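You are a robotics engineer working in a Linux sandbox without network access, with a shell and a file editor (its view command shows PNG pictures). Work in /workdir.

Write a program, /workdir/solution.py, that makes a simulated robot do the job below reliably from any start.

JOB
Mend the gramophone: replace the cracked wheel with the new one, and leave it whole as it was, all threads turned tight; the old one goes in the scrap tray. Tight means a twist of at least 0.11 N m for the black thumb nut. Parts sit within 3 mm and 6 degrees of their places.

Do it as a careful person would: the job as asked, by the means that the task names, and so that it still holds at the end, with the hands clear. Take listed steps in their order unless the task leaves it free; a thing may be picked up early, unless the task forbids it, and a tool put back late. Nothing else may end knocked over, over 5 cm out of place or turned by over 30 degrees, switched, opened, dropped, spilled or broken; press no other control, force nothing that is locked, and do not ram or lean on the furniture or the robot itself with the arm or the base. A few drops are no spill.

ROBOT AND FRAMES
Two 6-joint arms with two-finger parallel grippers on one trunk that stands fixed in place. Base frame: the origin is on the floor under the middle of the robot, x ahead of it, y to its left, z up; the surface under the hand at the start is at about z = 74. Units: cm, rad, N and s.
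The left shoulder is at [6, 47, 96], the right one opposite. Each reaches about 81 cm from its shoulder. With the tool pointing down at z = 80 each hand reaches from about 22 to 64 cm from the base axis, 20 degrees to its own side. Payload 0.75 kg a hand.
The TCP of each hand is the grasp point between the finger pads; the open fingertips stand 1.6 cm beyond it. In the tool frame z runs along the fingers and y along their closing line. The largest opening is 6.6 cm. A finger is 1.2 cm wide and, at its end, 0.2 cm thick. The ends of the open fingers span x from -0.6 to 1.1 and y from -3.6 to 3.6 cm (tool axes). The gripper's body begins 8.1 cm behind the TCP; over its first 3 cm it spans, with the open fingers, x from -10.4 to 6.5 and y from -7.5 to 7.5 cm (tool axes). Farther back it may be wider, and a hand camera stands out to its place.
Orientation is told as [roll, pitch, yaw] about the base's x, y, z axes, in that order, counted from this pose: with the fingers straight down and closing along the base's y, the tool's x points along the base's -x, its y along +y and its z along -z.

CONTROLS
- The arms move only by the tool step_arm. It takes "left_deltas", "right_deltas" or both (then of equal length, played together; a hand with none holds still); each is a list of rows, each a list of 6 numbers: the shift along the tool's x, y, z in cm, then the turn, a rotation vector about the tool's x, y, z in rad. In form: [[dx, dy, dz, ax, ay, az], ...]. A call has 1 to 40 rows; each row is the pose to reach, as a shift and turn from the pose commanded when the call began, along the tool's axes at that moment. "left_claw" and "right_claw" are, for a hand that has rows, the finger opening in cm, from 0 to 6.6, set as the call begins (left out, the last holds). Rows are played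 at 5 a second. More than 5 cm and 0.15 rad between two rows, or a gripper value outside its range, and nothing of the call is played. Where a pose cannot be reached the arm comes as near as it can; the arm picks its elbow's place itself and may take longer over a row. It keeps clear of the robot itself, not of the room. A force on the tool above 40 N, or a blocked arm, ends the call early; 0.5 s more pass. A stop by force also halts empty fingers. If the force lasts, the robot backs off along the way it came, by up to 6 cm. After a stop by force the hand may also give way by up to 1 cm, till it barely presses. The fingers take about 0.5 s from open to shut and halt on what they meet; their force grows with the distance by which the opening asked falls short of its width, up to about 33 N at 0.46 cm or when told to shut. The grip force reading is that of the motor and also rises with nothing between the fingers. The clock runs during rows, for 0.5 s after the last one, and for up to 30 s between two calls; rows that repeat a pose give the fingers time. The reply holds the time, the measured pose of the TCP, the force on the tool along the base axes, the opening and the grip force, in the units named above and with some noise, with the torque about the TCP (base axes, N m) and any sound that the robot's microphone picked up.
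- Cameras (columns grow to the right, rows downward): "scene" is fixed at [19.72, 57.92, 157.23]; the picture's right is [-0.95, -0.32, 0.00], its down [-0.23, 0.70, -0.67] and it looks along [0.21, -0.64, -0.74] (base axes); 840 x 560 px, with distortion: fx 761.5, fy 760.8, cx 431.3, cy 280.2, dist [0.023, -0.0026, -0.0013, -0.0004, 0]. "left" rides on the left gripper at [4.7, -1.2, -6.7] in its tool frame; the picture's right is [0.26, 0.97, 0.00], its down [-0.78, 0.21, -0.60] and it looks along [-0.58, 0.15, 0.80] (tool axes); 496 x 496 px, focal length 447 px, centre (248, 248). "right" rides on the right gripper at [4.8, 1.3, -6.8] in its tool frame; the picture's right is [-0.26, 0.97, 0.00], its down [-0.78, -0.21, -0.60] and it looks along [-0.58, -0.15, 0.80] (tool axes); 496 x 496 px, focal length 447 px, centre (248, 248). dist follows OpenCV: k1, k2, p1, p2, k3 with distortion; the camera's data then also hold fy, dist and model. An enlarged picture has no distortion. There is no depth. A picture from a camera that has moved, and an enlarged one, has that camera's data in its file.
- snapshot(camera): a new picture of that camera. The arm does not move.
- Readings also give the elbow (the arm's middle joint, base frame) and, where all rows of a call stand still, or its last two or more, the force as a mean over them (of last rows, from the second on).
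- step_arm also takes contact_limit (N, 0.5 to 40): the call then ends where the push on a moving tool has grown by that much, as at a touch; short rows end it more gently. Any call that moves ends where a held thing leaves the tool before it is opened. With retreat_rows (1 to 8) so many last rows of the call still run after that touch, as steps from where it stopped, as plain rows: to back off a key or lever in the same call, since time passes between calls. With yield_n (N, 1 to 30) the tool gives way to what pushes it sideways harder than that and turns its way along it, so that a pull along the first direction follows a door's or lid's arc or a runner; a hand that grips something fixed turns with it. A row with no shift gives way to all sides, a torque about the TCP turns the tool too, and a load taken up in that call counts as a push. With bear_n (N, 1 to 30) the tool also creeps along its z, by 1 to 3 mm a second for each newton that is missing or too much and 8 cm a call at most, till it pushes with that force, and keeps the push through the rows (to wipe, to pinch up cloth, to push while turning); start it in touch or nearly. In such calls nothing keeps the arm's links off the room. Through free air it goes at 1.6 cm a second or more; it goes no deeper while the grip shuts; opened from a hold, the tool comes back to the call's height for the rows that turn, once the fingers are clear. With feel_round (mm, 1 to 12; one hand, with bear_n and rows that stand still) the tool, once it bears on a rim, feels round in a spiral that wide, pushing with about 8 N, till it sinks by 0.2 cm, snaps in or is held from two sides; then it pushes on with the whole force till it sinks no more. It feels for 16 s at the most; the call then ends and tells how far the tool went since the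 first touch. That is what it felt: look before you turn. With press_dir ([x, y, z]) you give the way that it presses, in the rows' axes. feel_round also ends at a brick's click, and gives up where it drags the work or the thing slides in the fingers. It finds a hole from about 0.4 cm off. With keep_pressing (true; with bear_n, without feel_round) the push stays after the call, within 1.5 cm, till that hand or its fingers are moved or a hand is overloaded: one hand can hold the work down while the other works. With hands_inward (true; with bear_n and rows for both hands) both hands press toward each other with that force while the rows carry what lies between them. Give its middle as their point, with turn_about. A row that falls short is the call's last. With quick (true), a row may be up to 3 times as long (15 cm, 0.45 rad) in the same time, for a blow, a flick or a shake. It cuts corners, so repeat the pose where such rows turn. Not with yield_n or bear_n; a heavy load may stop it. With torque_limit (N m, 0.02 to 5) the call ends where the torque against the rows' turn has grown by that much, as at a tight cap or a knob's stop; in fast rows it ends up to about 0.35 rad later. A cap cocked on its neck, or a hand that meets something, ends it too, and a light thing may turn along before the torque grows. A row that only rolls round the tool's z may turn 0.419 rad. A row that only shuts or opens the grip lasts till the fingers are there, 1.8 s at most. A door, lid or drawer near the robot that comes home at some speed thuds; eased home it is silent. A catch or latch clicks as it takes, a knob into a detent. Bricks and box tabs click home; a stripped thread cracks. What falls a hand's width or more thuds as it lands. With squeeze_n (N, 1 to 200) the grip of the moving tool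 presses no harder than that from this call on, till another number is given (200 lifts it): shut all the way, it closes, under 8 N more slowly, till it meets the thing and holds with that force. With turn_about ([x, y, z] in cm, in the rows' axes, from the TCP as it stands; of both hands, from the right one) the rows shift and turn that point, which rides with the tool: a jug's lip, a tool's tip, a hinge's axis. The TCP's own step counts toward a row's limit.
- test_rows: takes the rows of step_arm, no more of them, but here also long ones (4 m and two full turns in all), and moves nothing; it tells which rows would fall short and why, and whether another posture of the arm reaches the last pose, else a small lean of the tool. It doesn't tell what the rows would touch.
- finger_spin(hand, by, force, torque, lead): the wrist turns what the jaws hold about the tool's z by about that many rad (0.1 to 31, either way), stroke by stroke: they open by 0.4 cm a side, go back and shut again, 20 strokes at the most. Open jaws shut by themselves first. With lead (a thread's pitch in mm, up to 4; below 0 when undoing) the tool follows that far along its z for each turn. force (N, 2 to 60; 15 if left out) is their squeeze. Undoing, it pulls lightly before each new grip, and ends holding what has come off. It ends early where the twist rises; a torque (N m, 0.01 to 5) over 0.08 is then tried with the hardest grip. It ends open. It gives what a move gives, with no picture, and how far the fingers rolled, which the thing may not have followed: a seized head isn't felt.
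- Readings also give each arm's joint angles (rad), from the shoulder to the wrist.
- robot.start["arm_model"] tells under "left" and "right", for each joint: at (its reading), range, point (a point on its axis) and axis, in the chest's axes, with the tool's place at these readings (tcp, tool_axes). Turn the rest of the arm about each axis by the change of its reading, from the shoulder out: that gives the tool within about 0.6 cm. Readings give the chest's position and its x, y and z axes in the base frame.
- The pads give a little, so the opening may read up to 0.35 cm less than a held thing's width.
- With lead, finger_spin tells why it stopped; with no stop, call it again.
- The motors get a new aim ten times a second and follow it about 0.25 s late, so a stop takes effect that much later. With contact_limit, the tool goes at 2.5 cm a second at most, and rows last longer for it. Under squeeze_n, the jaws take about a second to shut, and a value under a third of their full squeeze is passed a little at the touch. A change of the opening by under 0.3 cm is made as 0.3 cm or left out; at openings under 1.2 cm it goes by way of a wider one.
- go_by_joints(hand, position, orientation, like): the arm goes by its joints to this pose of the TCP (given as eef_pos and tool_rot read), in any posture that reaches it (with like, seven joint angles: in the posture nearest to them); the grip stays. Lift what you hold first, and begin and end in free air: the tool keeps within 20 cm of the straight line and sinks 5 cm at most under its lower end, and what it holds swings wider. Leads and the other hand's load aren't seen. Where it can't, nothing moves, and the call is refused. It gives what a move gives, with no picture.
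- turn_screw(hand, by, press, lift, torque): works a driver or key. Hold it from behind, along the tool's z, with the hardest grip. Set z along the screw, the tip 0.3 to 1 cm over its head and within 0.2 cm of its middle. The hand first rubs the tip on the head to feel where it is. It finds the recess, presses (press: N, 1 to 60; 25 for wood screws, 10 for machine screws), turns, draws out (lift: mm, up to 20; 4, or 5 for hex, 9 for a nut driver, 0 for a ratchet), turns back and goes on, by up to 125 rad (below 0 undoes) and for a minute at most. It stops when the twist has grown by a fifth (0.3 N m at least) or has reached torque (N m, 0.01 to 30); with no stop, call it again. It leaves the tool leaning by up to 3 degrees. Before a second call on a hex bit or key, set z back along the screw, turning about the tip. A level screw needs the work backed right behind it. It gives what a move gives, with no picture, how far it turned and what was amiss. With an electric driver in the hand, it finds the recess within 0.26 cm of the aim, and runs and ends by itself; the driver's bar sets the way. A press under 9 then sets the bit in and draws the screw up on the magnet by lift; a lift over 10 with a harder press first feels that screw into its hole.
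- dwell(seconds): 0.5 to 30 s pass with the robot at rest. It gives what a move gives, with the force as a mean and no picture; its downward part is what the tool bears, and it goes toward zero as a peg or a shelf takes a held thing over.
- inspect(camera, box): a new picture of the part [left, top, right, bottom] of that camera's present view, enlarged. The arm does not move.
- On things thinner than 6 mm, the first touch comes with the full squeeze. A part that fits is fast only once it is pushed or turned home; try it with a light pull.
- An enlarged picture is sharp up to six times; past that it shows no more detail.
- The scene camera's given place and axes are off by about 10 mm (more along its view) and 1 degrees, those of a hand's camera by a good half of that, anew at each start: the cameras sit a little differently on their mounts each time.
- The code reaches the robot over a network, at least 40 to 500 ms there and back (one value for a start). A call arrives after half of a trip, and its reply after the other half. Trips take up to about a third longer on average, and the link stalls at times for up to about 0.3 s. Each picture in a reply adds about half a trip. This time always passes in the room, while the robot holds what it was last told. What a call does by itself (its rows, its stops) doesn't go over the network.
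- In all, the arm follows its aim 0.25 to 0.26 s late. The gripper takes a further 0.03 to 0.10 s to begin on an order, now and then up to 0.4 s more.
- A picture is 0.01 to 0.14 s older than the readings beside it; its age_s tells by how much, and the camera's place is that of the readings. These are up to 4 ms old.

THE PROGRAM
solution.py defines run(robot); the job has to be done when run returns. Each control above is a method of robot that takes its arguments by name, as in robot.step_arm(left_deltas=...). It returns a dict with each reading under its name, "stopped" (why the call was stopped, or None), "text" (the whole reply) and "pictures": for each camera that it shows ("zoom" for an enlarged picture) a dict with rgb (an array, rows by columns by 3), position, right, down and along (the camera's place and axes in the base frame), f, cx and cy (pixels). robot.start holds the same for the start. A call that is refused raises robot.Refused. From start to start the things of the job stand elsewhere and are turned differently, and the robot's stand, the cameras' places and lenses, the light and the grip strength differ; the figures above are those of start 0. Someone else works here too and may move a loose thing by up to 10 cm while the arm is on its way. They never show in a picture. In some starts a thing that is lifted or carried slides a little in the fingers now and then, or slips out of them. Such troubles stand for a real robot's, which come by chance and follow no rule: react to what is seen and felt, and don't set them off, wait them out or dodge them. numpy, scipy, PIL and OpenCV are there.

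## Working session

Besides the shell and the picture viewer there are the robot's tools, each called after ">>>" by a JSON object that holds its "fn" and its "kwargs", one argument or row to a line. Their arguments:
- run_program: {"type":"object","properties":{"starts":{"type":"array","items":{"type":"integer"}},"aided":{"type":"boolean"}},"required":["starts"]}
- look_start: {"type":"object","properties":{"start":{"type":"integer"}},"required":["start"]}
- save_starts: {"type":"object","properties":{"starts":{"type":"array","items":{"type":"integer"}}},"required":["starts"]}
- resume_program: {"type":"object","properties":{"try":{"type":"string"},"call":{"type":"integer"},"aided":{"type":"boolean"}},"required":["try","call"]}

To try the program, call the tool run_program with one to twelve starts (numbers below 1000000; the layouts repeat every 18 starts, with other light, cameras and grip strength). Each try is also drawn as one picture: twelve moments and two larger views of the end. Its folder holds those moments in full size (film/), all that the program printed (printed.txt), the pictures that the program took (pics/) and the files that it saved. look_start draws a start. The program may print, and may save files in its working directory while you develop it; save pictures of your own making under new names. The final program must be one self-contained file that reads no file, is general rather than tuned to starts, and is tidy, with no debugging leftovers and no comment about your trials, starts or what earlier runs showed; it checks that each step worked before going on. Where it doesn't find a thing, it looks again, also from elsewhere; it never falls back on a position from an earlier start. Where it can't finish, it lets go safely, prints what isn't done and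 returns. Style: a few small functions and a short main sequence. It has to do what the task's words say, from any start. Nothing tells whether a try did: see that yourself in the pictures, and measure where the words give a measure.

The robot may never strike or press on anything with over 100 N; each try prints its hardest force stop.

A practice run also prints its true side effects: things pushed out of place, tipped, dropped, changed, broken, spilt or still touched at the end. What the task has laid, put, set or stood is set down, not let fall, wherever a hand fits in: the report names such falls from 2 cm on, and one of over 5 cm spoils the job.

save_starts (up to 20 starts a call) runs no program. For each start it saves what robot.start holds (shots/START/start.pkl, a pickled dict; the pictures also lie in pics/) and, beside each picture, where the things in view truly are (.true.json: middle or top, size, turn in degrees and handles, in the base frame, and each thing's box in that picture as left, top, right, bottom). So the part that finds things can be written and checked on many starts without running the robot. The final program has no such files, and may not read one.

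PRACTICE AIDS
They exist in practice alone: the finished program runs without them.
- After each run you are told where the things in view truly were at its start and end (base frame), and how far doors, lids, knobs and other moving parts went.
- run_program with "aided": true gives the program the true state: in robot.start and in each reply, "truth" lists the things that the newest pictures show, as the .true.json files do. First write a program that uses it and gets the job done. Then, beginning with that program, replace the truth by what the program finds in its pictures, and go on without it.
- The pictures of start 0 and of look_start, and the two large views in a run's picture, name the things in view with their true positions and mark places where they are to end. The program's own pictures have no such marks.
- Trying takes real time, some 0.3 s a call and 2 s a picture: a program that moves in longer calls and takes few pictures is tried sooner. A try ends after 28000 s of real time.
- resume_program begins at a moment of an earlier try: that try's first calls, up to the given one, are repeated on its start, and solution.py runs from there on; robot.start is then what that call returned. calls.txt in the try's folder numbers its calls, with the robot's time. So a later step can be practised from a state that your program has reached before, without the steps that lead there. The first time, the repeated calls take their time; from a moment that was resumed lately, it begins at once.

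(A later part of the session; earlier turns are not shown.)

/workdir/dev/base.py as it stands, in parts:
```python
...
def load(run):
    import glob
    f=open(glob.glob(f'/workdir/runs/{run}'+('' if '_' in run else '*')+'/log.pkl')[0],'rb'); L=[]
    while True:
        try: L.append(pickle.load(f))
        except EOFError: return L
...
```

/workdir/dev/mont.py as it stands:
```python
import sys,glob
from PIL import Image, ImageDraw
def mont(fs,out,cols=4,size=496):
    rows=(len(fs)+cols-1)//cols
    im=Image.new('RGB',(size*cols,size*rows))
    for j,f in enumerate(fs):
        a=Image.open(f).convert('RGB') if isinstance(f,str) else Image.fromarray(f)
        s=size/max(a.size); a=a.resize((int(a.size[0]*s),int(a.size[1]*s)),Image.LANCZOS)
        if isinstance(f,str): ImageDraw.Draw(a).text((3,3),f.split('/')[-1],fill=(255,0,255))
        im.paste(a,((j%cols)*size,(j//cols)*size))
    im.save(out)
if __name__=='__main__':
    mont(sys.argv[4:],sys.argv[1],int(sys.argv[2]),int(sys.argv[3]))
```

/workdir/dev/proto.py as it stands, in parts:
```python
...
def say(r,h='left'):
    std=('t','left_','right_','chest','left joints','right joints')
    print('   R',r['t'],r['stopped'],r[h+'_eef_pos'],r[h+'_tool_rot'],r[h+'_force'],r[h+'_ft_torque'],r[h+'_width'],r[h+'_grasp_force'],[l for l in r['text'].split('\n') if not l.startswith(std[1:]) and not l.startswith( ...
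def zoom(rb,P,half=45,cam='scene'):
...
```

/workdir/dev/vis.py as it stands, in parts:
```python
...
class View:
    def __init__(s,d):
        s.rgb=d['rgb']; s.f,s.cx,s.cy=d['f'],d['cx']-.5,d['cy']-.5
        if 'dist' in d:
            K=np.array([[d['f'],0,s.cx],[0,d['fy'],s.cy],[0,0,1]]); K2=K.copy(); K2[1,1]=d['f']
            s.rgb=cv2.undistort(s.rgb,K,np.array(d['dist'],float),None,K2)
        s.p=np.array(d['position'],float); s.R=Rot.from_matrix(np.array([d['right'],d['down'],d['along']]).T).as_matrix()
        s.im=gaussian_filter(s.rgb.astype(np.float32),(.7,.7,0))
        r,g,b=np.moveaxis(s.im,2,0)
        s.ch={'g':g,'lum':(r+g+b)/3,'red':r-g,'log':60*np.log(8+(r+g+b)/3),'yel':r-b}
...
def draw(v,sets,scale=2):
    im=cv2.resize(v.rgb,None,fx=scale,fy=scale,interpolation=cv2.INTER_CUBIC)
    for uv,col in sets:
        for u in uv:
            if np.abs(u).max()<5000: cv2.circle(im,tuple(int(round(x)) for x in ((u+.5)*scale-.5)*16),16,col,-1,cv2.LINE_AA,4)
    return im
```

```bash
cd /workdir/dev; cat > eyes.py <<'E'
from dataclasses import dataclass

import cv2
import numpy as np
from scipy.ndimage import gaussian_filter, map_coordinates
from scipy.optimize import least_squares
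from scipy.spatial.transform import Rotation

UP = np.array([0.0, 0.0, 1.0])
FINGERS_DOWN = np.diag([-1.0, 1.0, -1.0])
SHOULDER = {"left": np.array([6.0, 47.0, 96.0]), "right": np.array([6.0, -47.0, 96.0])}
WRIST_TO_TCP = 20.0
TABLE_HEIGHT = 74.0

# Outline of one finger in tool axes, its inner face at y = 0.
FINGER = np.array([[1.47, 1.62, -1.5], [0.85, 0.22, 1.6], [0.85, 0, 1.6], [-0.12, 0, 1.6], [-1.8, 0.47, -3]])
# Corners of the gramophone's cream deck.
DECK = np.array([[10.3, -15.3, 5.8], [10.3, 10.3, 5.8], [-10.3, 10.3, 5.8], [-10.3, -15.3, 5.8]])

# A hand's calibration: place and yaw of the work frame, joint offsets, shift and turn of the camera.
ORIGIN, YAW, JOINTS, CAMERA_SHIFT, CAMERA_TURN = slice(0, 3), 3, slice(4, 10), slice(10, 13), slice(13, 16)
CALIBRATION_SPREAD = np.array([20, 20, 1, 0.3, 0.01, 0.015, 0.015, 0.05, 0.05, 0.05, 0.7, 0.7, 0.7, 0.008, 0.008, 0.008])


def unit(v):
    return v / (np.linalg.norm(v, axis=-1, keepdims=True) + 1e-12)


def turn(vector):
    return Rotation.from_rotvec(vector).as_matrix()


def turn_vector(matrix):
    return Rotation.from_matrix(matrix).as_rotvec()


class Posture:
    """One arm as a reply reads it."""

    def __init__(self, reply, side):
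        self.width = reply[side + "_width"]
        self.tcp = np.array(reply[side + "_eef_pos"])
        self.axes = Rotation.from_euler("xyz", reply[side + "_tool_rot"]).as_matrix() @ FINGERS_DOWN
        shoulder, elbow, along = SHOULDER[side], np.array(reply[side + "_elbow"]), self.axes[:, 2]
        wrist = self.tcp - WRIST_TO_TCP * along
        across, forearm = unit(np.cross(UP, wrist - shoulder)), unit(wrist - elbow)
        hinges = np.array([UP, across, across, forearm, unit(np.cross(forearm, along)), along])
        levers = self.tcp - np.array([shoulder, shoulder, elbow, wrist, wrist, wrist])
        self.jacobian = np.hstack([np.cross(hinges, levers), hinges]).T

    def pose(self, calibration):
        """The true place and axes of the tool in the work frame."""
        error, frame = self.jacobian @ calibration[JOINTS], turn(-calibration[YAW] * UP)
        return frame @ (self.tcp + error[:3] - calibration[ORIGIN]), frame @ turn(error[3:]) @ self.axes


def sample(image, pixels):
    return map_coordinates(image, [pixels[..., 1], pixels[..., 0]], order=1, cval=np.nan)


def normals(line):
    return unit(np.gradient(line, axis=-2)[..., ::-1] * [1, -1])


class View:
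    """A hand camera's picture. Outlines run so that their normals point to the brighter side."""

    def __init__(self, picture, posture):
        self.posture, self.focal = posture, picture["f"]
        self.centre = np.array([picture["cx"], picture["cy"]]) - 0.5
        self.mount = (picture["position"] - posture.tcp) @ posture.axes
        self.aim = posture.axes.T @ np.array([picture["right"], picture["down"], picture["along"]]).T
        self.red, self.green, self.blue = (gaussian_filter(c + 10.0, 0.7) for c in np.moveaxis(picture["rgb"], 2, 0))

    def tool_pixels(self, points, calibration):
        rays = (points - self.mount - calibration[CAMERA_SHIFT]) @ (turn(calibration[CAMERA_TURN]) @ self.aim)
        return self.focal * rays[..., :2] / np.maximum(rays[..., 2:], 0.1) + self.centre

    def pixels(self, points, calibration):
        tcp, axes = self.posture.pose(calibration)
        return self.tool_pixels((points - tcp) @ axes, calibration)

    def eye(self, calibration):
        tcp, axes = self.posture.pose(calibration)
        return tcp + axes @ (self.mount + calibration[CAMERA_SHIFT])

    def fingers(self):
        finger = FINGER + [0, self.posture.width / 2, 0]
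        return finger[::-1], finger * [1, -1, 1]

    def finger_edges(self):
        sides = [(a, b) for finger in self.fingers() for a, b in zip(finger, finger[1:])]
        return np.array([np.linspace(a, b, 22)[1:-1] for a, b in sides if np.linalg.norm(a - b) > 0.5])

    def unhidden(self, calibration):
        """A picture that is 1 where the fingers leave the view free and nan elsewhere."""
        hidden = np.zeros(self.green.shape, np.uint8)
        for finger in self.fingers():
            corners = self.tool_pixels(finger, calibration)
            corners[[0, -1]] += 9 * (corners[[0, -1]] - corners[[1, -2]])
            cv2.fillPoly(hidden, [corners.astype(np.int32)], 1)
        return np.where(cv2.dilate(hidden, np.ones((7, 7))), np.nan, 1.0)

    def contrast(self, lines, blur, free=1.0):
        """The step in brightness across each point of some outlines."""
        image, step = np.log(gaussian_filter(self.green, 0.6 * blur)) * free, blur * normals(lines)
        return sample(image, lines + step) - sample(image, lines - step)

    def edges_near(self, lines, reach, free=1.0):
        """For each point of some outlines: whether an edge is near, its pixel and its normal."""
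        normal, steps = normals(lines).reshape(-1, 1, 2), np.arange(-reach - 1, reach + 1.1, 0.5)
        path = lines.reshape(-1, 1, 2) + steps[:, None] * normal
        profile = np.mean([sample(self.green * free, path + k * normal[..., ::-1] * [1, -1]) for k in (-2, 0, 2)], 0)
        rise, steps = np.nan_to_num(profile[:, 4:] - profile[:, :-4]), steps[2:-2]
        best = (rise * np.exp(-0.5 * (steps / reach) ** 2)).argmax(1)[:, None]
        peak = np.take_along_axis(rise, best, 1)
        weight = np.maximum(rise - peak / 2, 0) * (abs(steps - steps[best]) <= 2) + 1e-9
        found = lines.reshape(-1, 2) + (weight @ steps / weight.sum(1))[:, None] * normal[:, 0]
        return (peak[:, 0] > 12) & ~np.isnan(profile).any(1), found, normal[:, 0]


def deck_edges():
    return np.array([np.linspace(a, b, 34)[1:-1] for a, b in zip(DECK, np.roll(DECK, -1, 0))])


def best_of(contrast):
    return np.nansum(np.clip(contrast, 0, 1).reshape(len(contrast), -1), 1).argmax()


def grid(*ranges):
    return np.stack(np.meshgrid(*ranges), -1).reshape(-1, len(ranges))


def finger_misfit(view, calibration, reach):
    """A function that tells how many pixels a calibration puts the fingers' edges off."""
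    edges = view.finger_edges()
    seen, found, normal = view.edges_near(view.tool_pixels(edges, calibration), reach)
    points = edges.reshape(-1, 3)[seen]
    return lambda c: ((view.tool_pixels(points, c) - found[seen]) * normal[seen]).sum(1)


def deck_misfit(view, calibration, reach):
    """The same for the line where the cream deck meets the red case."""
    edges = deck_edges()
    seen, found, normal = view.edges_near(view.pixels(edges, calibration), reach, view.unhidden(calibration))
    seen &= sample(view.red / view.green, found - 1.5 * normal) > 1.3
    points = edges.reshape(-1, 3)[seen]
    return lambda c: ((view.pixels(points, c) - found[seen]) * normal[seen]).sum(1)


def fit(evidence, calibration, prior, spread, reaches=(20, 10, 5, 3)):
    """The calibration near the prior that lays the known outlines onto the edges in some views."""
    x = (calibration - prior) / spread
    for reach in reaches:
        misfits = [misfit(view, prior + x * spread, reach) for misfit, view in evidence]
        x = least_squares(lambda x: np.concatenate(
            [np.arcsinh(misfit(prior + x * spread) * 4 / reach) for misfit in misfits] + [1.5 * x]), x, max_nfev=15).x
    return prior + x * spread


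def rough_camera(view, calibration):
    shifts = grid(*[np.arange(-2, 2.01, 0.16)] * 3)
    lines = view.tool_pixels(view.finger_edges()[:, ::3] - shifts[:, None, None], calibration)
    calibration[CAMERA_SHIFT] += shifts[best_of(view.contrast(lines, 7))]


def rough_deck(view, calibration):
    poses = grid(np.arange(-14, 14, 0.7), np.arange(-14, 14, 0.7), [0], np.arange(-0.4, 0.41, 0.05))
    outlines = deck_edges()[:, ::3] @ turn(-poses[:, 3:] * UP)[:, None] + poses[:, None, None, :3]
    lines, blur = view.pixels(outlines, calibration), 7
    redness = gaussian_filter(1.0 * (view.red > 1.7 * view.green), blur / 2) * view.unhidden(calibration)
    best = poses[best_of(view.contrast(lines, blur) * sample(redness, lines - blur / 2 * normals(lines)))]
    calibration[ORIGIN] += turn(calibration[YAW] * UP) @ best[:3]
    calibration[YAW] += best[3]
E
cat > c1.py <<'E'
from eyes import *
import eyes,pickle,time
from mont import mont
from vis import draw
np.set_printoptions(precision=2,suppress=True,linewidth=170)
D=pickle.load(open('/workdir/dev/D.pkl','rb'))
def mk(s,j):
    h,r,p,t=D[s][j]; v=View(p,Posture(r,h)); v.rgb=p['rgb']; return v
def show(v,c): return draw(v,[(v.tool_pixels(v.finger_edges(),c).reshape(-1,2),(255,0,255)),(v.pixels(deck_edges(),c).reshape(-1,2),(0,255,0))])
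if __name__=='__main__':
  ims=[];OUT={}
  for s in D:
    S=np.array([t for t in D[s][1][3] if 'platter' in t['name']][0]['centre']); S[2]=74
    c0=np.zeros(16); c0[:3]=47,15,74; rough_deck(mk(s,1),c0); print(s,'rough',c0[:3]-S,c0[3])
    for h,fj,js in (('left',(12,13),(1,2,3,4,5,6,7,8,9)),('right',(24,25),(15,16,20,22))):
        t0=time.time(); c=c0.copy(); ev=[(finger_misfit,mk(s,j)) for j in fj]; rough_camera(ev[0][1],c); c=fit(ev,c,c0,CALIBRATION_SPREAD)
        for j in js:
            v=mk(s,j); ev.append((deck_misfit,v))
            if j==js[0]: rough_deck(v,c)
            c=fit(ev,c,c0,CALIBRATION_SPREAD)
        r=[m(v,c,3)(c) for m,v in ev]; v=ev[-3 if h=='left' else -1][1]
        print('  ',h,v.posture.pose(c)[0]+S-v.posture.tcp,np.degrees(c[3:10]).round(1),c[10:13],np.degrees(c[13:]).round(1),[len(x) for x in r],np.array([np.median(abs(x)) for x in r]).round(1),round(time.time()-t0))
        ims.append(show(ev[2][1],c)); OUT[s,h]=c,c0,fj,js
  pickle.dump(OUT,open('C3.pkl','wb')); mont(ims,'../pics/m.png',6,330)
E
time python3 c1.py
```

```text
0 rough [ 1.4 -1.9  0. ] -1.1102230246251565e-16
   left [-0.1   0.6   0.07] [-0.1  0.  -0.4 -0.1 -1.1  2.  -1.6] [ 1.02 -0.05 -1.17] [ 0.1 -0.1 -0.1] [120, 120, 77, 62, 44, 76, 4, 21, 16, 11, 29] [0.3 0.2 0.1 0.2 0.5 0.2 0.  0.2 0.8 0.4 0.2] 2
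   right [-0.57 -0.08  0.12] [ 1.1 -0.  -0.3  0.1  3.6 -0.5 -2.2] [-0.45 -0.58  0.15] [ 0.1  0.1 -0.3] [104, 116, 63, 61, 39, 12] [0.2 0.2 0.1 0.1 0.1 0.2] 1
2 rough [-1.5 -1.2  0. ] -0.0500000000000001
   left [-0.03  0.22  0.04] [ 1.   0.  -0.1 -0.4  2.2  0.5 -2.6] [-0.61 -0.54  0.9 ] [ 0.1 -0.1  0.1] [104, 113, 68, 57, 43, 68, 0, 12, 8, 7, 25] [0.7 0.5 0.3 0.3 0.2 0.2 nan 0.2 0.  0.2 0.3] 2
   right [-0.13  0.7  -0.13] [-1.1 -0.   0.2 -0.9 -3.4 -2.4  3.3] [-0.03  0.34  0.87] [-0.5 -0.1 -0.2] [105, 113, 45, 46, 55, 5] [1.1 0.8 0.1 0.1 0.1 0.1] 1
5 rough [ 1.4 -1.1  0. ] -1.1102230246251565e-16
   left [0.1  1.01 0.05] [-0.5 -0.  -0.7 -0.  -2.2  2.8  0.1] [ 0.06 -0.66 -0.25] [-0.3  0.3  0.2] [114, 117, 60, 61, 48, 73, 9, 25, 28, 5, 29] [0.7 0.7 0.1 0.1 0.3 0.3 0.1 0.3 0.6 0.6 0.1] 2
   right [ 0.3  -0.63 -0.24] [-0.8 -0.  -0.4  0.5 -1.6  1.4 -0.2] [ 0.45 -0.17 -0.61] [-0.3 -0.3  0.2] [112, 117, 51, 52, 42, 28] [0.3 0.3 0.1 0.1 0.1 0.2] 1
7 rough [2.6 3.  0. ] -0.0500000000000001
   left [-0.47 -0.1   0.35] [-1.5 -0.1  0.2 -0.2 -3.9 -2.8  0.5] [ 0.68 -0.07 -0.33] [-0.1  0.3 -0.1] [114, 120, 86, 77, 50, 67, 0, 9, 2, 12, 29] [0.4 0.4 0.3 0.3 0.1 0.2 nan 0.3 2.9 0.1 0.2] 2
   right [-0.36  0.06 -0.03] [ 1.  -0.  -0.3  0.6  0.5 -2.8 -0.3] [-0.08 -0.21  0.77] [-0.2  0.2  0.4] [101, 110, 56, 57, 53, 18] [0.3 0.3 0.1 0.3 0.1 0.1] 1
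9 rough [ 0.7 -1.1  0. ] -0.0500000000000001
   left [-0.    0.42 -0.08] [-0.3 -0.1 -0.6  0.1 -1.3  0.2 -3.2] [ 0.34  0.43 -1.59] [0.5 0.6 0.1] [117, 120, 62, 61, 36, 78, 13, 17, 24, 26, 31] [0.8 0.6 0.2 0.1 0.6 0.3 1.  0.5 0.3 0.2 0.3] 2
   right [ 0.17 -0.5  -0.05] [-0.3 -0.  -0.3  0.2  0.4  1.5  3. ] [-0.54  0.6   1.09] [-0.2 -0.2 -0.2] [99, 108, 44, 49, 47, 7] [0.5 0.4 0.1 0.1 0.1 0.1] 1
13 rough [1.4 1.5 0. ] -1.1102230246251565e-16
   left [-0.2   0.15  0.16] [-0.8 -0.  -0.2 -0.  -2.2 -0.5  2.1] [ 0.5  -0.06  0.01] [ 0.  -0.5 -0.2] [112, 120, 84, 73, 42, 80, 0, 11, 9, 10, 28] [0.7 0.5 0.2 0.1 0.3 0.3 nan 0.2 2.3 0.2 0.3] 2
   right [-0.1   0.43 -0.3 ] [-1.4  0.  -0.5  0.6 -2.5 -2.  -2.6] [-0.39  0.26  0.01] [ 0.7 -0.5 -0.5] [107, 116, 55, 56, 49, 20] [0.4 0.4 0.3 0.1 0.2 0.1] 1
16 rough [-0.1 -1.1  0. ] -1.1102230246251565e-16
   left [-0.02  0.7   0.06] [-0.1 -0.  -0.6  0.1 -1.1  1.8  0.1] [-0.65  0.36 -0.06] [0.3 0.1 0.3] [109, 120, 53, 60, 38, 84, 13, 16, 27, 25, 34] [0.2 0.3 0.1 0.1 0.6 0.6 0.6 0.2 0.8 0.5 0.2] 2
   right [-0.12 -0.75  0.03] [ 1.  -0.   0.4 -0.3  1.7  1.4 -5.6] [-0.44  0.41  1.16] [-0.3 -0.2 -0.2] [101, 110, 62, 55, 44, 24] [0.4 0.4 0.1 0.1 0.1 0.2] 1
17 rough [2.  1.5 0. ] -0.0500000000000001
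   left [-0.3  -0.06  0.2 ] [-1.2 -0.1 -0.3  0.1 -3.5 -2.3  1.8] [-0.6   0.52  1.39] [-0.2  0.1 -0.2] [88, 107, 79, 73, 38, 83, 0, 9, 5, 11, 27] [0.2 0.1 0.2 0.2 0.4 0.3 nan 0.  2.2 1.  0.3] 2
   right [ 0.13 -0.12 -0.09] [-1.4  0.  -0.5  0.9 -0.3  0.5  4.5] [ 0.4  -0.12  0.5 ] [ 0.7 -0.4 -0.4] [107, 113, 48, 50, 43, 11] [0.2 0.2 0.2 0.2 0.1 0.2] 1
numpy/_core/fromnumeric.py:3860: RuntimeWarning: Mean of empty slice.
  return _methods._mean(a, axis=axis, dtype=dtype,
numpy/_core/_methods.py:144: RuntimeWarning: invalid value encountered in scalar divide
  ret = ret.dtype.type(ret / rcount)

real	0m26.689s
user	0m28.193s
sys	0m0.772s
```

```bash
cd /workdir; for d in runs/0{0,1,2}*; do echo -n "$d:$(ls $d/pics | grep -c left.png) "; done; echo; python3 - <<'E'
import sys,glob; sys.path.insert(0,'dev')
from base import *
from mont import mont
ims=[]
for d in sorted(glob.glob('runs/0*'))[:23]:
    try: L=load(d[5:])
    except Exception as e: continue
    last=None
    for i,(n,k,o) in enumerate(L):
        if 'left_eef_pos' in o: last=o
        if n=='snapshot' and k['camera']=='left' and last['left_eef_pos'][2]<86 : ims.append((d[5:8],i,last['left_eef_pos'],last['left_width'],o['pictures']['left']['rgb']))
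print(len(ims))
sel=ims[::max(1,len(ims)//30)][:30]
print([(s[0],s[1]) for s in sel])
mont([s[4] for s in sel],'pics/m.png',6,320)
E
```

```text
runs/002_start1:1 runs/003_start12:1 runs/004_start12:17 runs/005_start1:1 runs/005_start12:1 runs/006_start12:3 runs/007_start12:9 runs/008_start12:2 runs/009_start1:1 runs/009_start12:1 runs/009_start5:1 runs/010_start1:1 runs/010_start12:1 runs/010_start5:1 runs/011_start12:16 runs/012_start12:10 runs/013_start12:0 runs/014_start12:0 runs/015_start12:0 runs/016_start12:0 runs/017_start12:8 runs/018_start12:1 runs/019_start12:14 runs/020_start12:11 runs/021_start1:1 runs/021_start12:1 runs/021_start7:1 runs/022_start12:1 runs/023_start12:1 runs/024_start0:15 runs/024_start13:15 runs/024_start16:15 runs/024_start17:15 runs/024_start2:15 runs/024_start5:15 runs/024_start7:15 runs/024_start9:15 
31
[('004', 60), ('004', 62), ('004', 64), ('004', 66), ('004', 68), ('011', 16), ('011', 20), ('011', 36), ('011', 41), ('011', 50), ('011', 59), ('012', 9), ('012', 35), ('012', 38), ('012', 44), ('017', 10), ('017', 15), ('017', 25), ('017', 28), ('018', 1), ('019', 4), ('019', 7), ('019', 9), ('019', 11), ('019', 17), ('019', 19), ('019', 25), ('019', 36), ('019', 45), ('019', 47)]ls: cannot access 'runs/013_start12/pics': No such file or directory
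ls: cannot access 'runs/015_start12/pics': No such file or directory
```

View /workdir/pics/m.png

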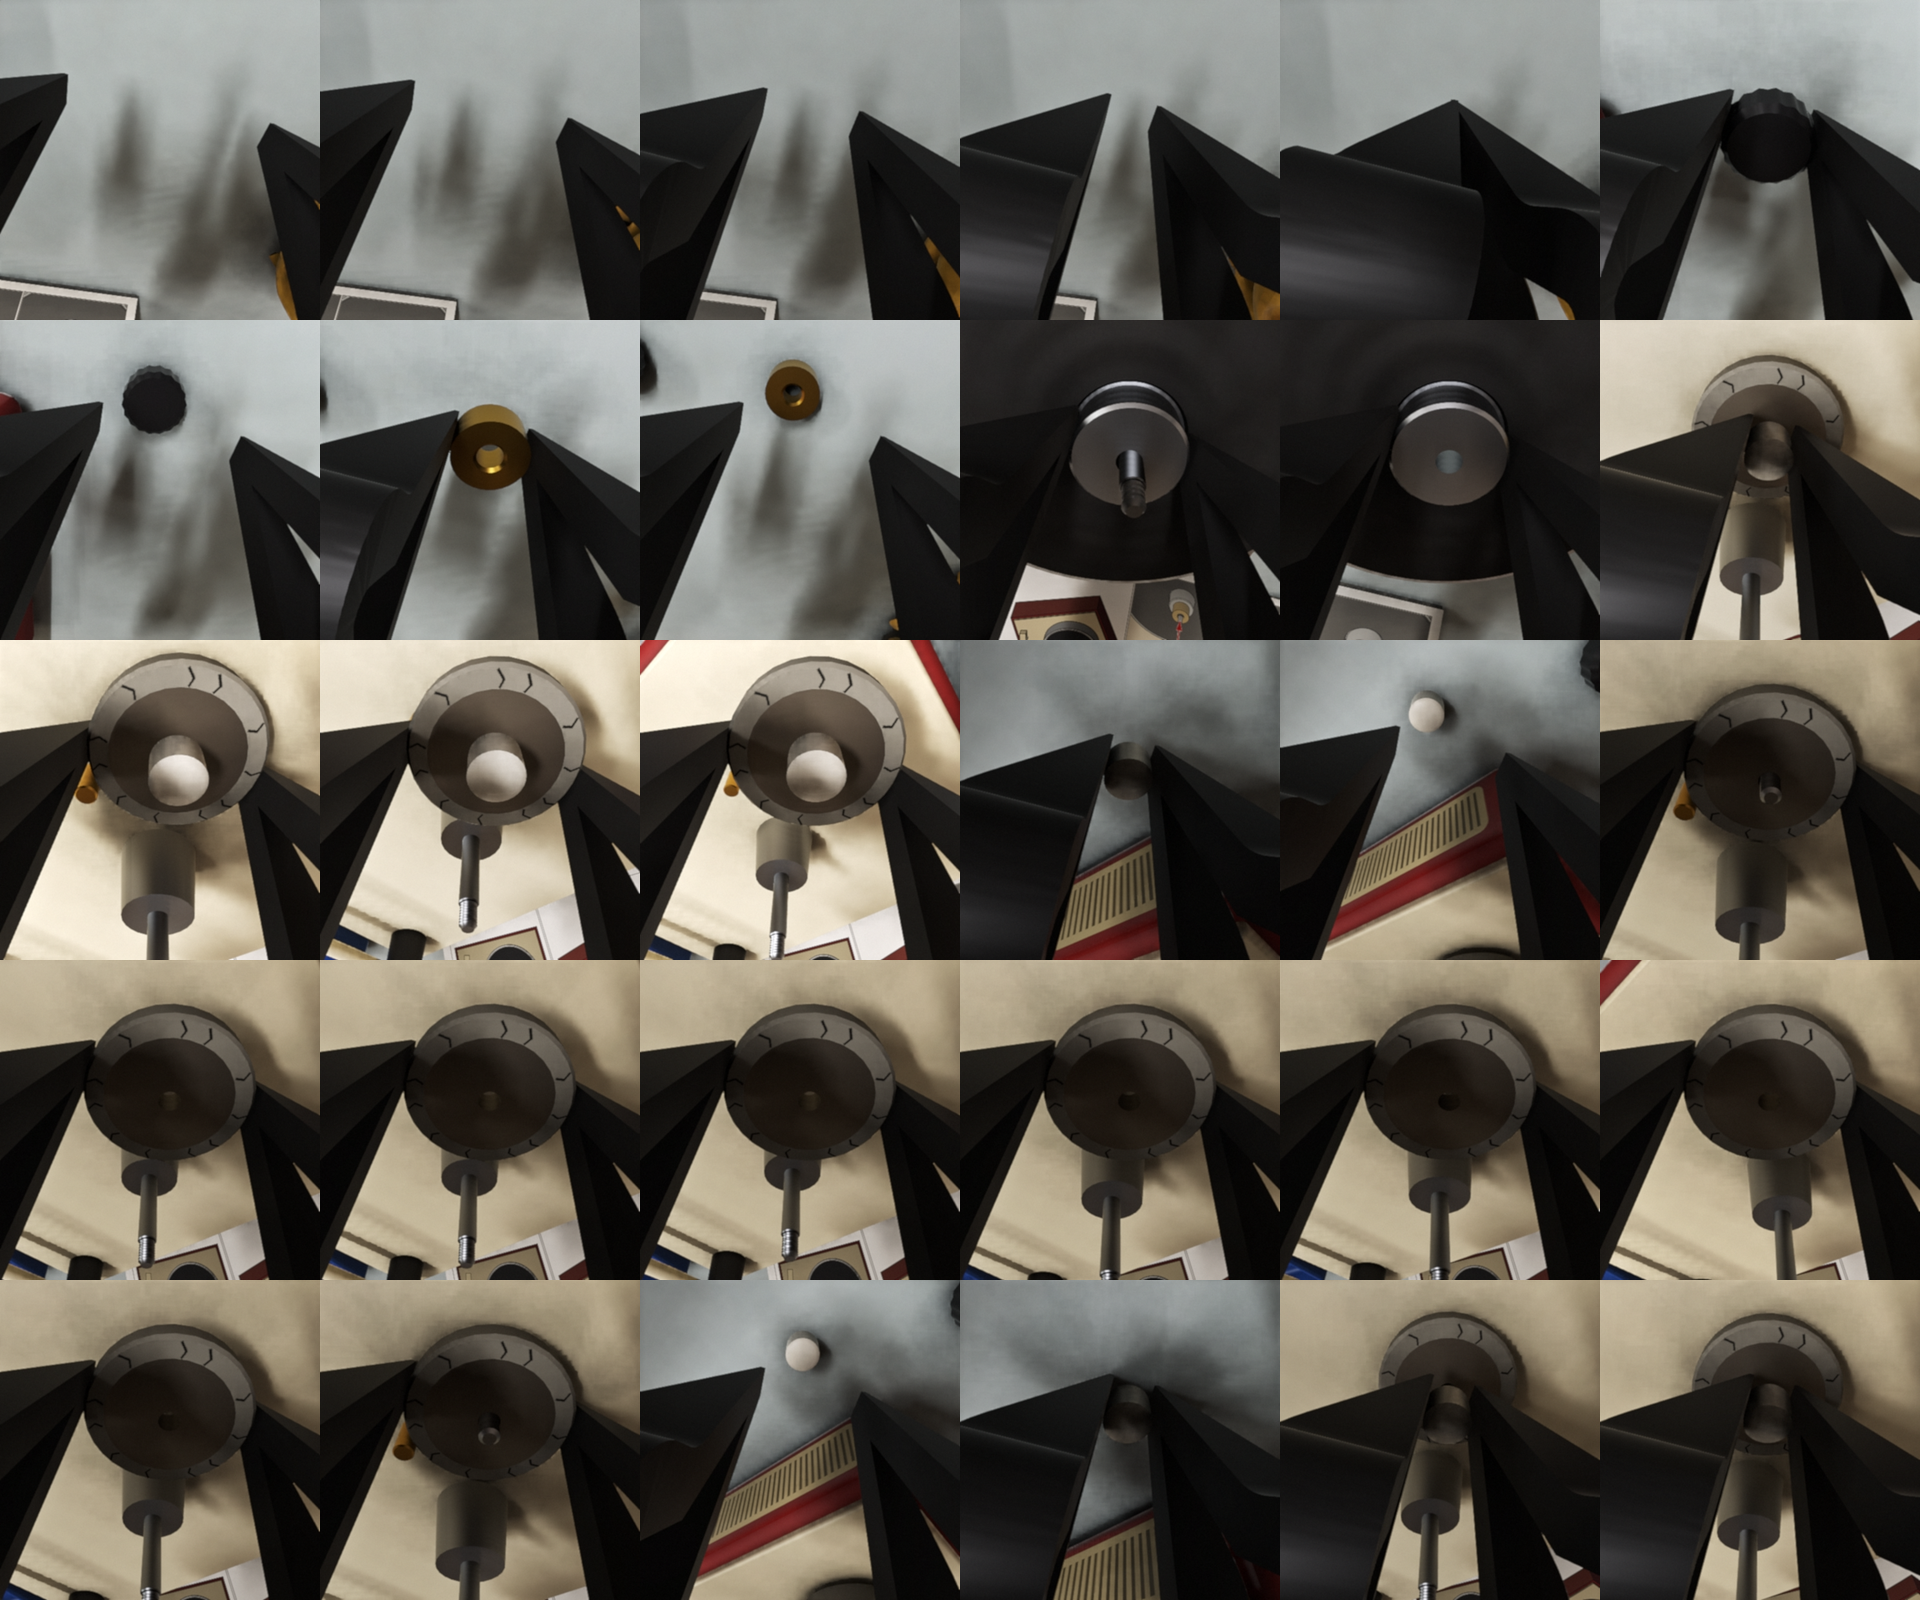

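```bash
cd /workdir/dev; python3 - <<'E'
s=open('eyes.py').read()
a=s.index('    def contrast(self'); b=s.index('    def edges_near')
s=s[:a]+'''    def matcher(self, blur, free=1.0):
        """A function that tells, from -1 to 1, how well each point of some outlines follows an edge."""
        slopes = [gaussian_filter(np.log(c), blur, (0, 1)) + 1j * gaussian_filter(np.log(c), blur, (1, 0))
                  for c in (self.red, self.green, self.blue)]
        size = np.sqrt(np.mean(np.abs(slopes) ** 2, 0)) + 1e-9
        field = free * np.mean(np.square(slopes), 0) / (size * (size + 0.03 / blur))
        return lambda lines: np.nan_to_num((sample(field, lines) * (normals(lines) @ [1, -1j]) ** 2).real)

'''+s[b:]
a=s.index('def best_of'); b=s.index('def grid'); s=s[:a]+s[b:]
a=s.index('def rough_camera')
s=s[:a]+'''def rough_camera(view, calibration):
    shifts = grid(*[np.arange(-2, 2.01, 0.16)] * 3)
    lines = view.tool_pixels(view.finger_edges()[:, ::3] - shifts[:, None, None], calibration)
    calibration[CAMERA_SHIFT] += shifts[view.matcher(4)(lines).sum((1, 2)).argmax()]


def rough_deck(view, calibration):
    poses = grid(np.arange(-14, 14, 0.7), np.arange(-14, 14, 0.7), [0], np.arange(-0.4, 0.41, 0.05))
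    outline = np.concatenate([deck_edges()[:, ::4], (PLATTER.seat + PLATTER.outline()[1]).reshape(-1, 8, 3)])
    lines = view.pixels(outline @ turn(-poses[:, 3:] * UP)[:, None] + poses[:, None, None, :3], calibration)
    best = poses[view.matcher(4, view.unhidden(calibration))(lines).sum((1, 2)).argmax()]
    calibration[ORIGIN] += turn(calibration[YAW] * UP) @ best[:3]
    calibration[YAW] += best[3]


@dataclass(eq=False)
class Part:
    name: str
    rings: list  # radius and height of its round edges, the foot's first
    seat: np.ndarray  # the middle of its foot in the whole gramophone
    brass: bool = False

    def outline(self):
        angles = np.linspace(0, 2 * np.pi, 40, endpoint=False)
        return np.array([np.c_[r * np.cos(angles), r * np.sin(angles), h + 0 * angles] for r, h in self.rings])


NUT = Part("thumb nut", [(1.35, 0), (1.35, 1.55)], np.array([0, 0, 11.85]))
SPACER = Part("spacer", [(1.18, 0), (1.18, 1.2)], np.array([0, 0, 10.6]), True)
PLATTER = Part("platter", [(8.4, 0), (8.45, 2.45), (8.15, 2.5), (1.75, 4.0)], np.array([0, 0, 6.6]))
CAP = Part("cap", [(0.75, 0), (0.75, 1.2)], np.array([-3.8, 3.8, 7.3]))
OLD = Part("cracked wheel", [(2.52, 0), (2.52, 1.0), (1.85, 1.0)], np.array([-3.8, 3.8, 6.3]))
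NEW = Part("new wheel", OLD.rings, OLD.seat, True)


def spot(view, calibration, part, near, reach, rise=0.15, lean=0.0):
    """Look for a part within some reach of a place: its foot, its axis and how well it matches."""
    outline, radius, eye, free = part.outline(), part.rings[0][0], view.eye(calibration), view.unhidden(calibration)
    size = radius * view.focal / np.linalg.norm(eye - near)
    matchers = [view.matcher(blur, free) for blur in np.geomspace(np.clip(size / 9, 2, 7), 1, 3)]

    def points(poses):
        return outline @ turn(-np.c_[poses[:, 3:], 0 * poses[:, 0]])[:, None] + poses[:, None, None, :3]

    def score(poses, matcher):
        shown = np.ones((len(poses),) + outline.shape[:2])
        shown[:, 0] = (eye - poses[:, :3]) @ outline[0].T > radius ** 2
        return (matcher(view.pixels(points(poses), calibration)) * shown).sum((1, 2)) / shown.sum((1, 2))

    def refine(start):
        spread, x = np.array([radius, radius, rise, lean, lean]), np.zeros(5)
        for matcher in matchers:
            x = minimize(lambda x: 0.01 * x @ x - score((start + x * spread)[None], matcher)[0], x,
                         options={"eps": 2e-3, "maxiter": 25}).x
        pose = (start + x * spread)[None]
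        top = points(pose)[0, 1]
        face = view.pixels(0.6 * top + 0.4 * top.mean(0), calibration)
        brass = np.mean(sample(view.red / view.blue, face) > 2) > 0.5
        return pose[0, :3], turn(np.r_[pose[0, 3:], 0]) @ UP, score(pose, matchers[-1])[0] * (brass == part.brass)

    steps = np.arange(-reach, reach + 0.01, min(radius / 5, 0.4))
    poses = grid(near[0] + steps, near[1] + steps, near[2:], [0], [0])
    scores, found = score(poses, matchers[0]), []
    for _ in range(4):
        start = poses[scores.argmax()]
        scores[np.linalg.norm(poses - start, axis=1) < min(radius / 3, 0.6)] = -1
        found.append(refine(start))
    return max(found, key=lambda candidate: candidate[2])
'''
s=s.replace('import least_squares','import least_squares, minimize')
open('eyes.py','w').write(s)
E
cat > c2.py <<'E'
from c1 import *
C=pickle.load(open('C3.pkl','rb')); ims=[]
def showp(v,c,part,foot,ax):
    R=turn(np.cross(UP,ax)); return draw(v,[(v.pixels(part.outline()@R.T+foot,c).reshape(-1,2),(0,255,0))])
if __name__=='__main__':
  for s in D:
    T={t['name']:t for j in (0,1,17) for t in D[s][j][3]}; S=np.array(T['gramophone platter']['centre']); S[2]=74
    c=C[s,'left'][0]; o=[]
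    for j in (3,5,6,7,8):
        v=mk(s,j); t0=time.time(); f,a,q=spot(v,c,PLATTER,PLATTER.seat,2); o+=[f-PLATTER.seat,round(q,2)]
    print(s,*o,round(time.time()-t0,1)); ims.append(showp(v,c,PLATTER,f,a))
    c=C[s,'right'][0]; W=T['new wheel']['centre']-S; o=[]
    for j in (0,17,22):
        v=mk(s,j); t0=time.time(); f,a,q=spot(v,c,NEW,np.array([-9,-28,.8]),14,.3,.25); o+=[f+a/2-W,round(np.degrees(np.arccos(a[2]))),round(q,2)]
        if j: ims.append(showp(v,c,NEW,f,a))
    print('   ',T['new wheel']['tilt'],*o,round(time.time()-t0,1))
  mont(ims[:12],'../pics/m.png',4,496)
E
python3 c1.py 2>/dev/null | grep -A1 rough | cut -c1-110; time python3 c2.py
```

```text
0 rough [ 1.4 -1.9  0. ] -0.0500000000000001
   left [-0.1   0.6   0.07] [-0.1  0.  -0.4 -0.1 -1.1  2.  -1.6] [ 1.02 -0.05 -1.17] [ 0.1 -0.1 -0.1] [120, 12
--
2 rough [-1.5 -0.5  0. ] -1.1102230246251565e-16
   left [-0.03  0.22  0.04] [ 1.   0.  -0.1 -0.4  2.2  0.5 -2.6] [-0.61 -0.54  0.9 ] [ 0.1 -0.1  0.1] [104, 11
--
5 rough [ 2.1 -1.1  0. ] -1.1102230246251565e-16
   left [0.1  1.01 0.05] [-0.5 -0.  -0.7 -0.  -2.2  2.8  0.1] [ 0.06 -0.66 -0.25] [-0.3  0.3  0.2] [114, 117, 
--
7 rough [3.3 2.3 0. ] -0.0500000000000001
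   left [-0.47 -0.1   0.35] [-1.5 -0.1  0.2 -0.2 -3.9 -2.8  0.5] [ 0.68 -0.07 -0.33] [-0.1  0.3 -0.1] [114, 12
--
9 rough [ 0.7 -1.1  0. ] -0.0500000000000001
   left [-0.    0.42 -0.08] [-0.3 -0.1 -0.6  0.1 -1.3  0.2 -3.2] [ 0.34  0.43 -1.59] [0.5 0.6 0.1] [117, 120, 
--
13 rough [1.4 1.5 0. ] 0.04999999999999988
   left [-0.2   0.15  0.16] [-0.8 -0.  -0.2 -0.  -2.2 -0.5  2.1] [ 0.5  -0.06  0.01] [ 0.  -0.5 -0.2] [112, 12
--
16 rough [ 0.6 -1.1  0. ] -1.1102230246251565e-16
   left [-0.02  0.7   0.06] [-0.1 -0.  -0.6  0.1 -1.1  1.8  0.1] [-0.65  0.36 -0.06] [0.3 0.1 0.3] [109, 120, 
--
17 rough [2.7 2.2 0. ] 0.2499999999999999
   left [-0.3  -0.06  0.2 ] [-1.1 -0.  -0.3  0.1 -3.5 -2.3  1.8] [-0.6   0.52  1.39] [-0.2  0.1 -0.2] [88, 107
0 [0.01 0.03 0.08] 0.6 [-0.1   0.06 -0.03] 0.38 [-0.02  0.1   0.02] 0.42 [-0.24  0.13  0.18] 0.35 [-0.04  0.03  0.02] 0.45 0.7
    17 [-0.16 -0.33  0.12] 8 0.6 [-0.13 -0.21  0.09] 15 0.83 [-0.24 -0.55  0.12] 5 0.65 0.8
2 [0.01 0.07 0.12] 0.56 [-0.16  0.12 -0.01] 0.36 [-0.09  0.27  0.15] 0.35 [-0.15  0.02  0.04] 0.34 [ 0.02  0.15 -0.  ] 0.38 0.6
    19 [-0.1  -0.07 -0.01] 9 0.74 [-0.12  0.    0.  ] 9 0.74 [-0.29 -0.22  0.04] 10 0.67 0.8
5 [0.01 0.07 0.03] 0.58 [-0.01  0.16 -0.08] 0.35 [-0.08  0.05 -0.02] 0.41 [-0.12  0.06 -0.  ] 0.36 [-0.03  0.04 -0.01] 0.37 0.7
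    15 [-0.15 -0.03  0.05] 9 0.82 [-0.16 -0.04  0.05] 8 0.8 [-0.13 -0.12  0.06] 10 0.82 0.8
7 [-0.03  0.09  0.13] 0.66 [0.1  0.18 0.06] 0.43 [-0.06  0.23 -0.02] 0.37 [-0.22  0.07  0.03] 0.33 [-0.01  0.03 -0.  ] 0.41 0.7
    0 [-0.49  0.07 -0.09] 6 0.81 [-0.32 -0.08 -0.06] 8 0.85 [-0.2  -0.25 -0.04] 9 0.81 0.7
9 [0.   0.12 0.1 ] 0.66 [-0.02  0.1   0.02] 0.44 [-0.03  0.12  0.01] 0.42 [-0.05  0.11  0.01] 0.41 [0.01 0.05 0.01] 0.42 0.7
    0 [-0.12 -0.11  0.01] 7 0.84 [-0.09 -0.13 -0.06] 6 0.83 [-0.05 -0.07  0.08] 6 0.81 0.8
13 [-0.01  0.04  0.13] 0.66 [-0.11  0.14 -0.  ] 0.41 [-0.06  0.22  0.  ] 0.41 [-0.19  0.11  0.08] 0.41 [0.   0.07 0.04] 0.42 0.7
    0 [ 0.1  -0.34 -0.06] 9 0.5 [-0.07 -0.28  0.03] 8 0.86 [-0.07 -0.2  -0.04] 8 0.82 0.7
16 [-0.02  0.09 -0.  ] 0.64 [-0.01  0.1   0.04] 0.37 [-0.05  0.1   0.  ] 0.38 [-0.12  0.05  0.12] 0.38 [-0.03  0.13 -0.02] 0.39 0.7
    17 [-0.09  0.01  0.1 ] 2 0.58 [-0.14 -0.12  0.06] 15 0.8 [-0.14 -0.21  0.16] 15 0.8 0.8
17 [0.03 0.1  0.12] 0.68 [-0.1   0.03 -0.04] 0.41 [-0.01  0.1  -0.02] 0.34 [-0.16  0.1   0.09] 0.34 [-0.1   0.14 -0.07] 0.41 0.7
    0 [ 0.32 -0.42 -0.04] 8 0.82 [ 0.12 -0.18  0.03] 8 0.86 [ 0.13 -0.09  0.04] 6 0.81 0.8
real	0m48.366s
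user	0m50.204s
sys	0m0.832s
```

View /workdir/pics/m.png

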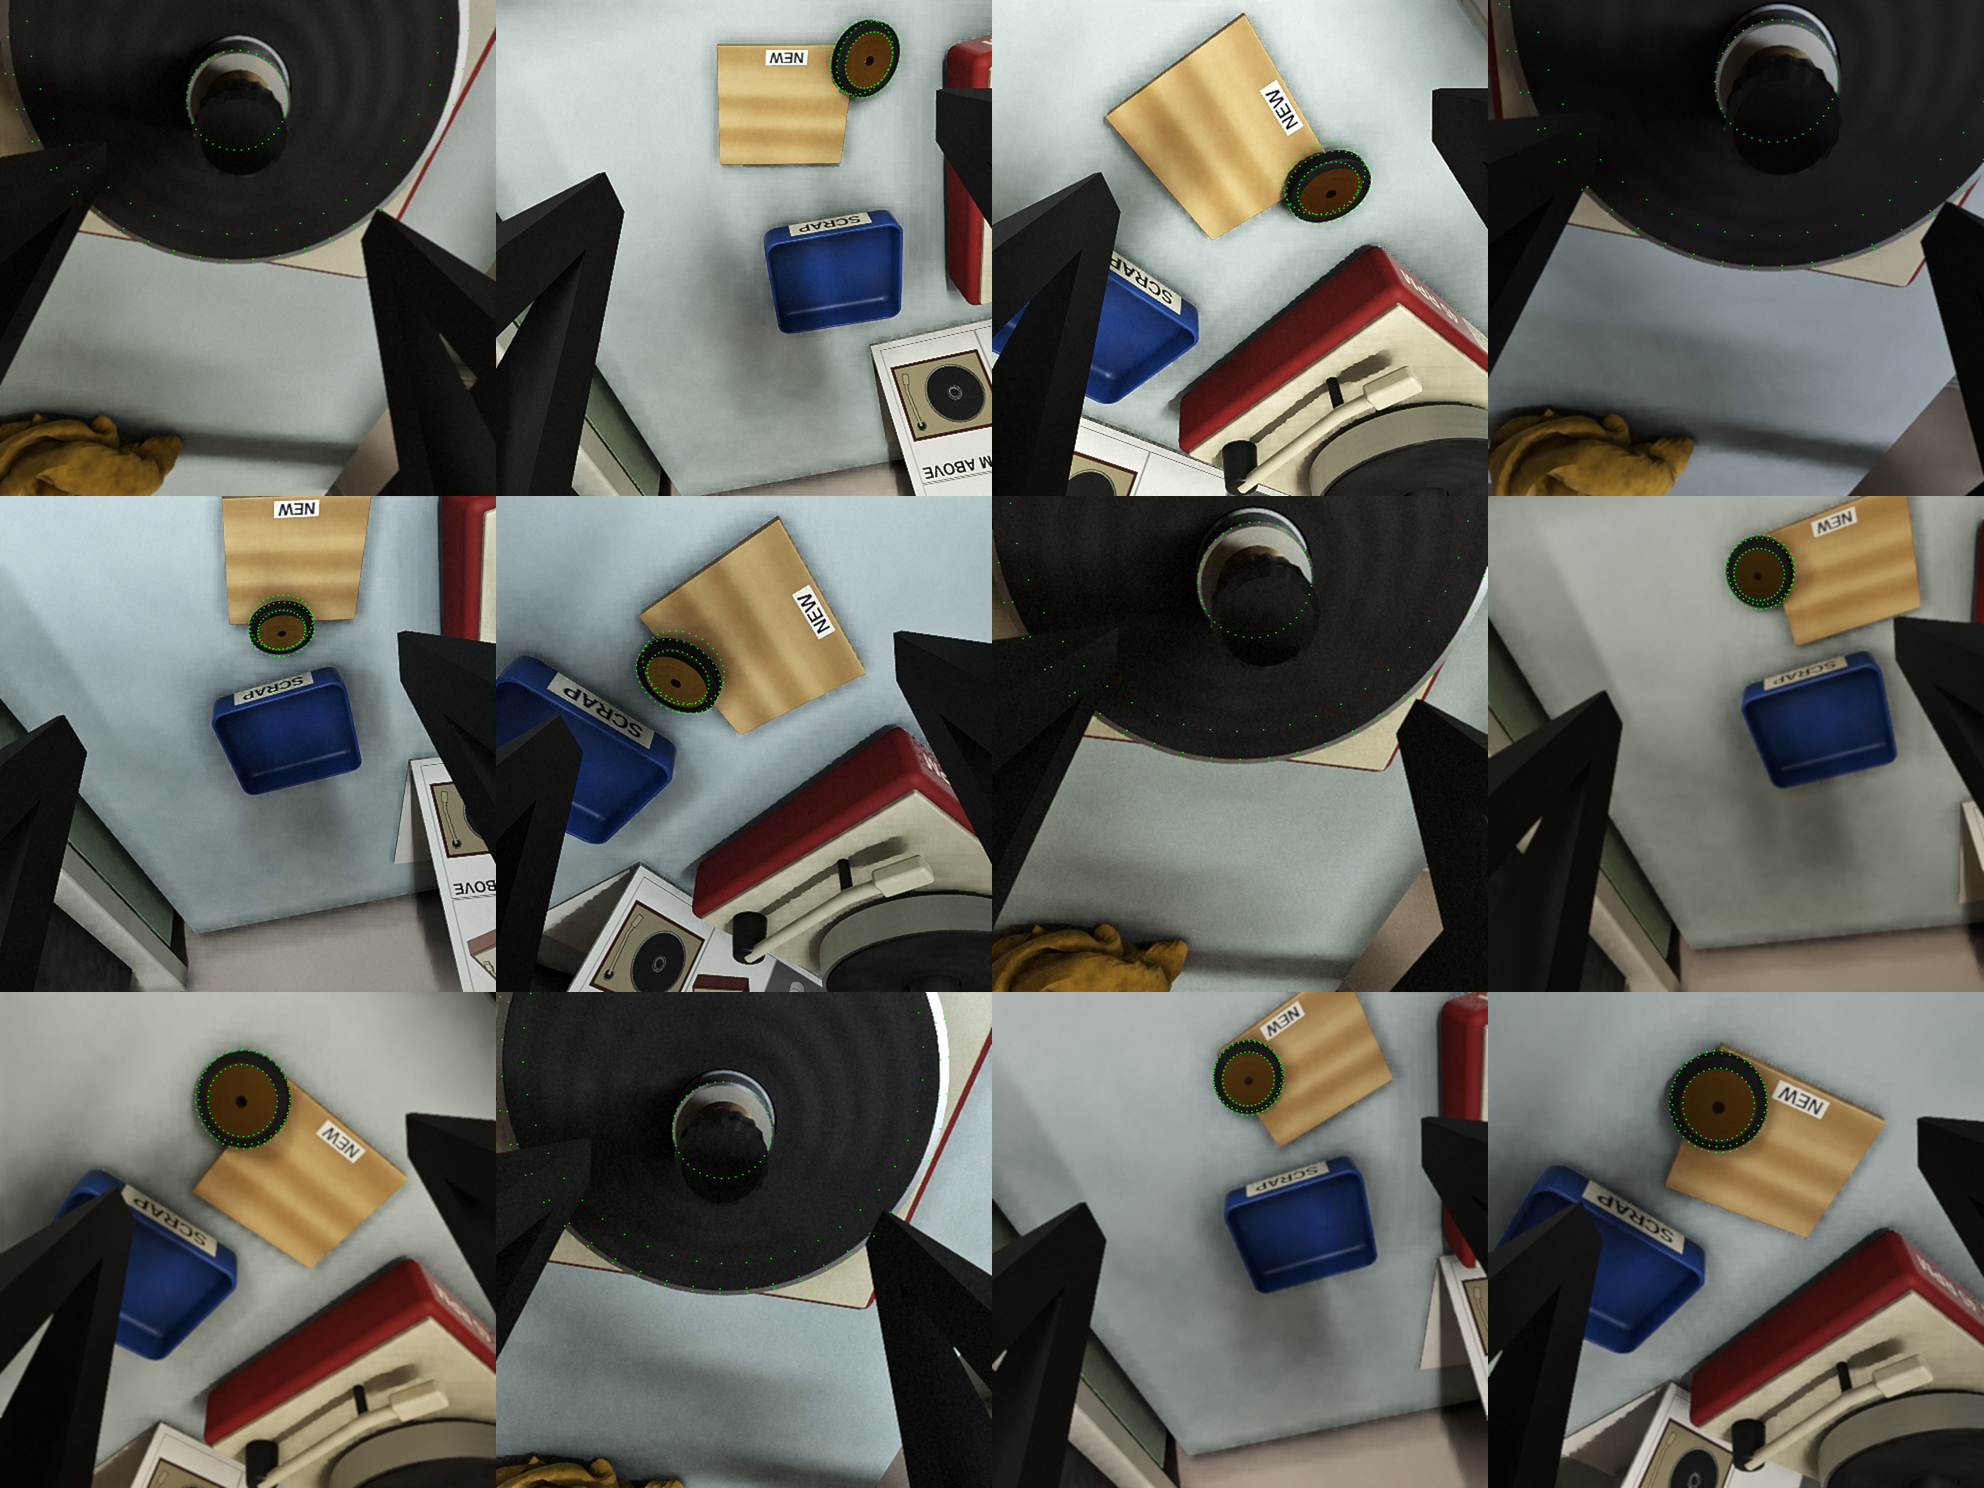

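```bash
cd /workdir/dev; cat > c3.py <<'E'
from c2 import *
def ringfit(part,obs,its=2):
    """obs: (view,cal,near)"""
    for it in range(its):
        F=[spot(v,c,part,n,.5,.01)[0] for v,c,n in obs]; M=[v.matcher(1,v.unhidden(c)) for v,c,n in obs]
        for i,(r0,h0) in enumerate(part.rings):
            best=[]
            for r in r0+np.arange(-.2,.21,.025):
                for h in h0+np.arange(-.4,.41,.05):
                    o=Part('',[(r,h)],0).outline()[0]; sc=0
                    for (v,c,n),f,m in zip(obs,F,M):
                        sh=((v.eye(c)-f)@o.T>r*r)|(i>0); sc+=(m(v.pixels(o+f,c))*sh).sum()/max(1,sh.sum())
                    best.append((sc/len(obs),r,h))
            b=max(best); part.rings[i]=(round(b[1],3),round(b[2],3)); print(part.name,i,np.array(b))
if __name__=='__main__':
  obs=[]
  for s in (7,9,13,17):
    c=C[s,'right'][0]
    for j in (0,15,17,18,19,22):
        v=mk(s,j); f,a,q=spot(v,c,NEW,np.array([-9,-28,.9]),14,.01)
        if q>.55: obs.append((v,c,f))
  print(len(obs)); ringfit(NEW,obs,3)
  ims=[]
  for v,c,f in obs[:8]:
    f=spot(v,c,NEW,f,.5,.01)[0]; u=(v.pixels(f,c)*2).astype(int); im=showp(v,c,NEW,f,UP); im=np.pad(im,((150,150),(150,150),(0,0)))[u[1]:u[1]+300,u[0]:u[0]+300]; ims.append((255*(im/255)**.6).astype(np.uint8))
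  mont(ims,'../pics/m.png',4,400)
E
time python3 c3.py
```

```text
19
new wheel 0 [ 0.91  2.44 -0.05]
new wheel 1 [0.87 2.59 0.65]
new wheel 2 [0.84 1.95 1.05]
new wheel 0 [ 0.91  2.44 -0.05]
new wheel 1 [0.88 2.6  0.65]
new wheel 2 [0.84 1.95 1.05]
new wheel 0 [ 0.91  2.44 -0.05]
new wheel 1 [0.88 2.6  0.65]
new wheel 2 [0.84 1.95 1.05]
real	1m5.913s
user	1m7.867s
sys	0m0.700s
```

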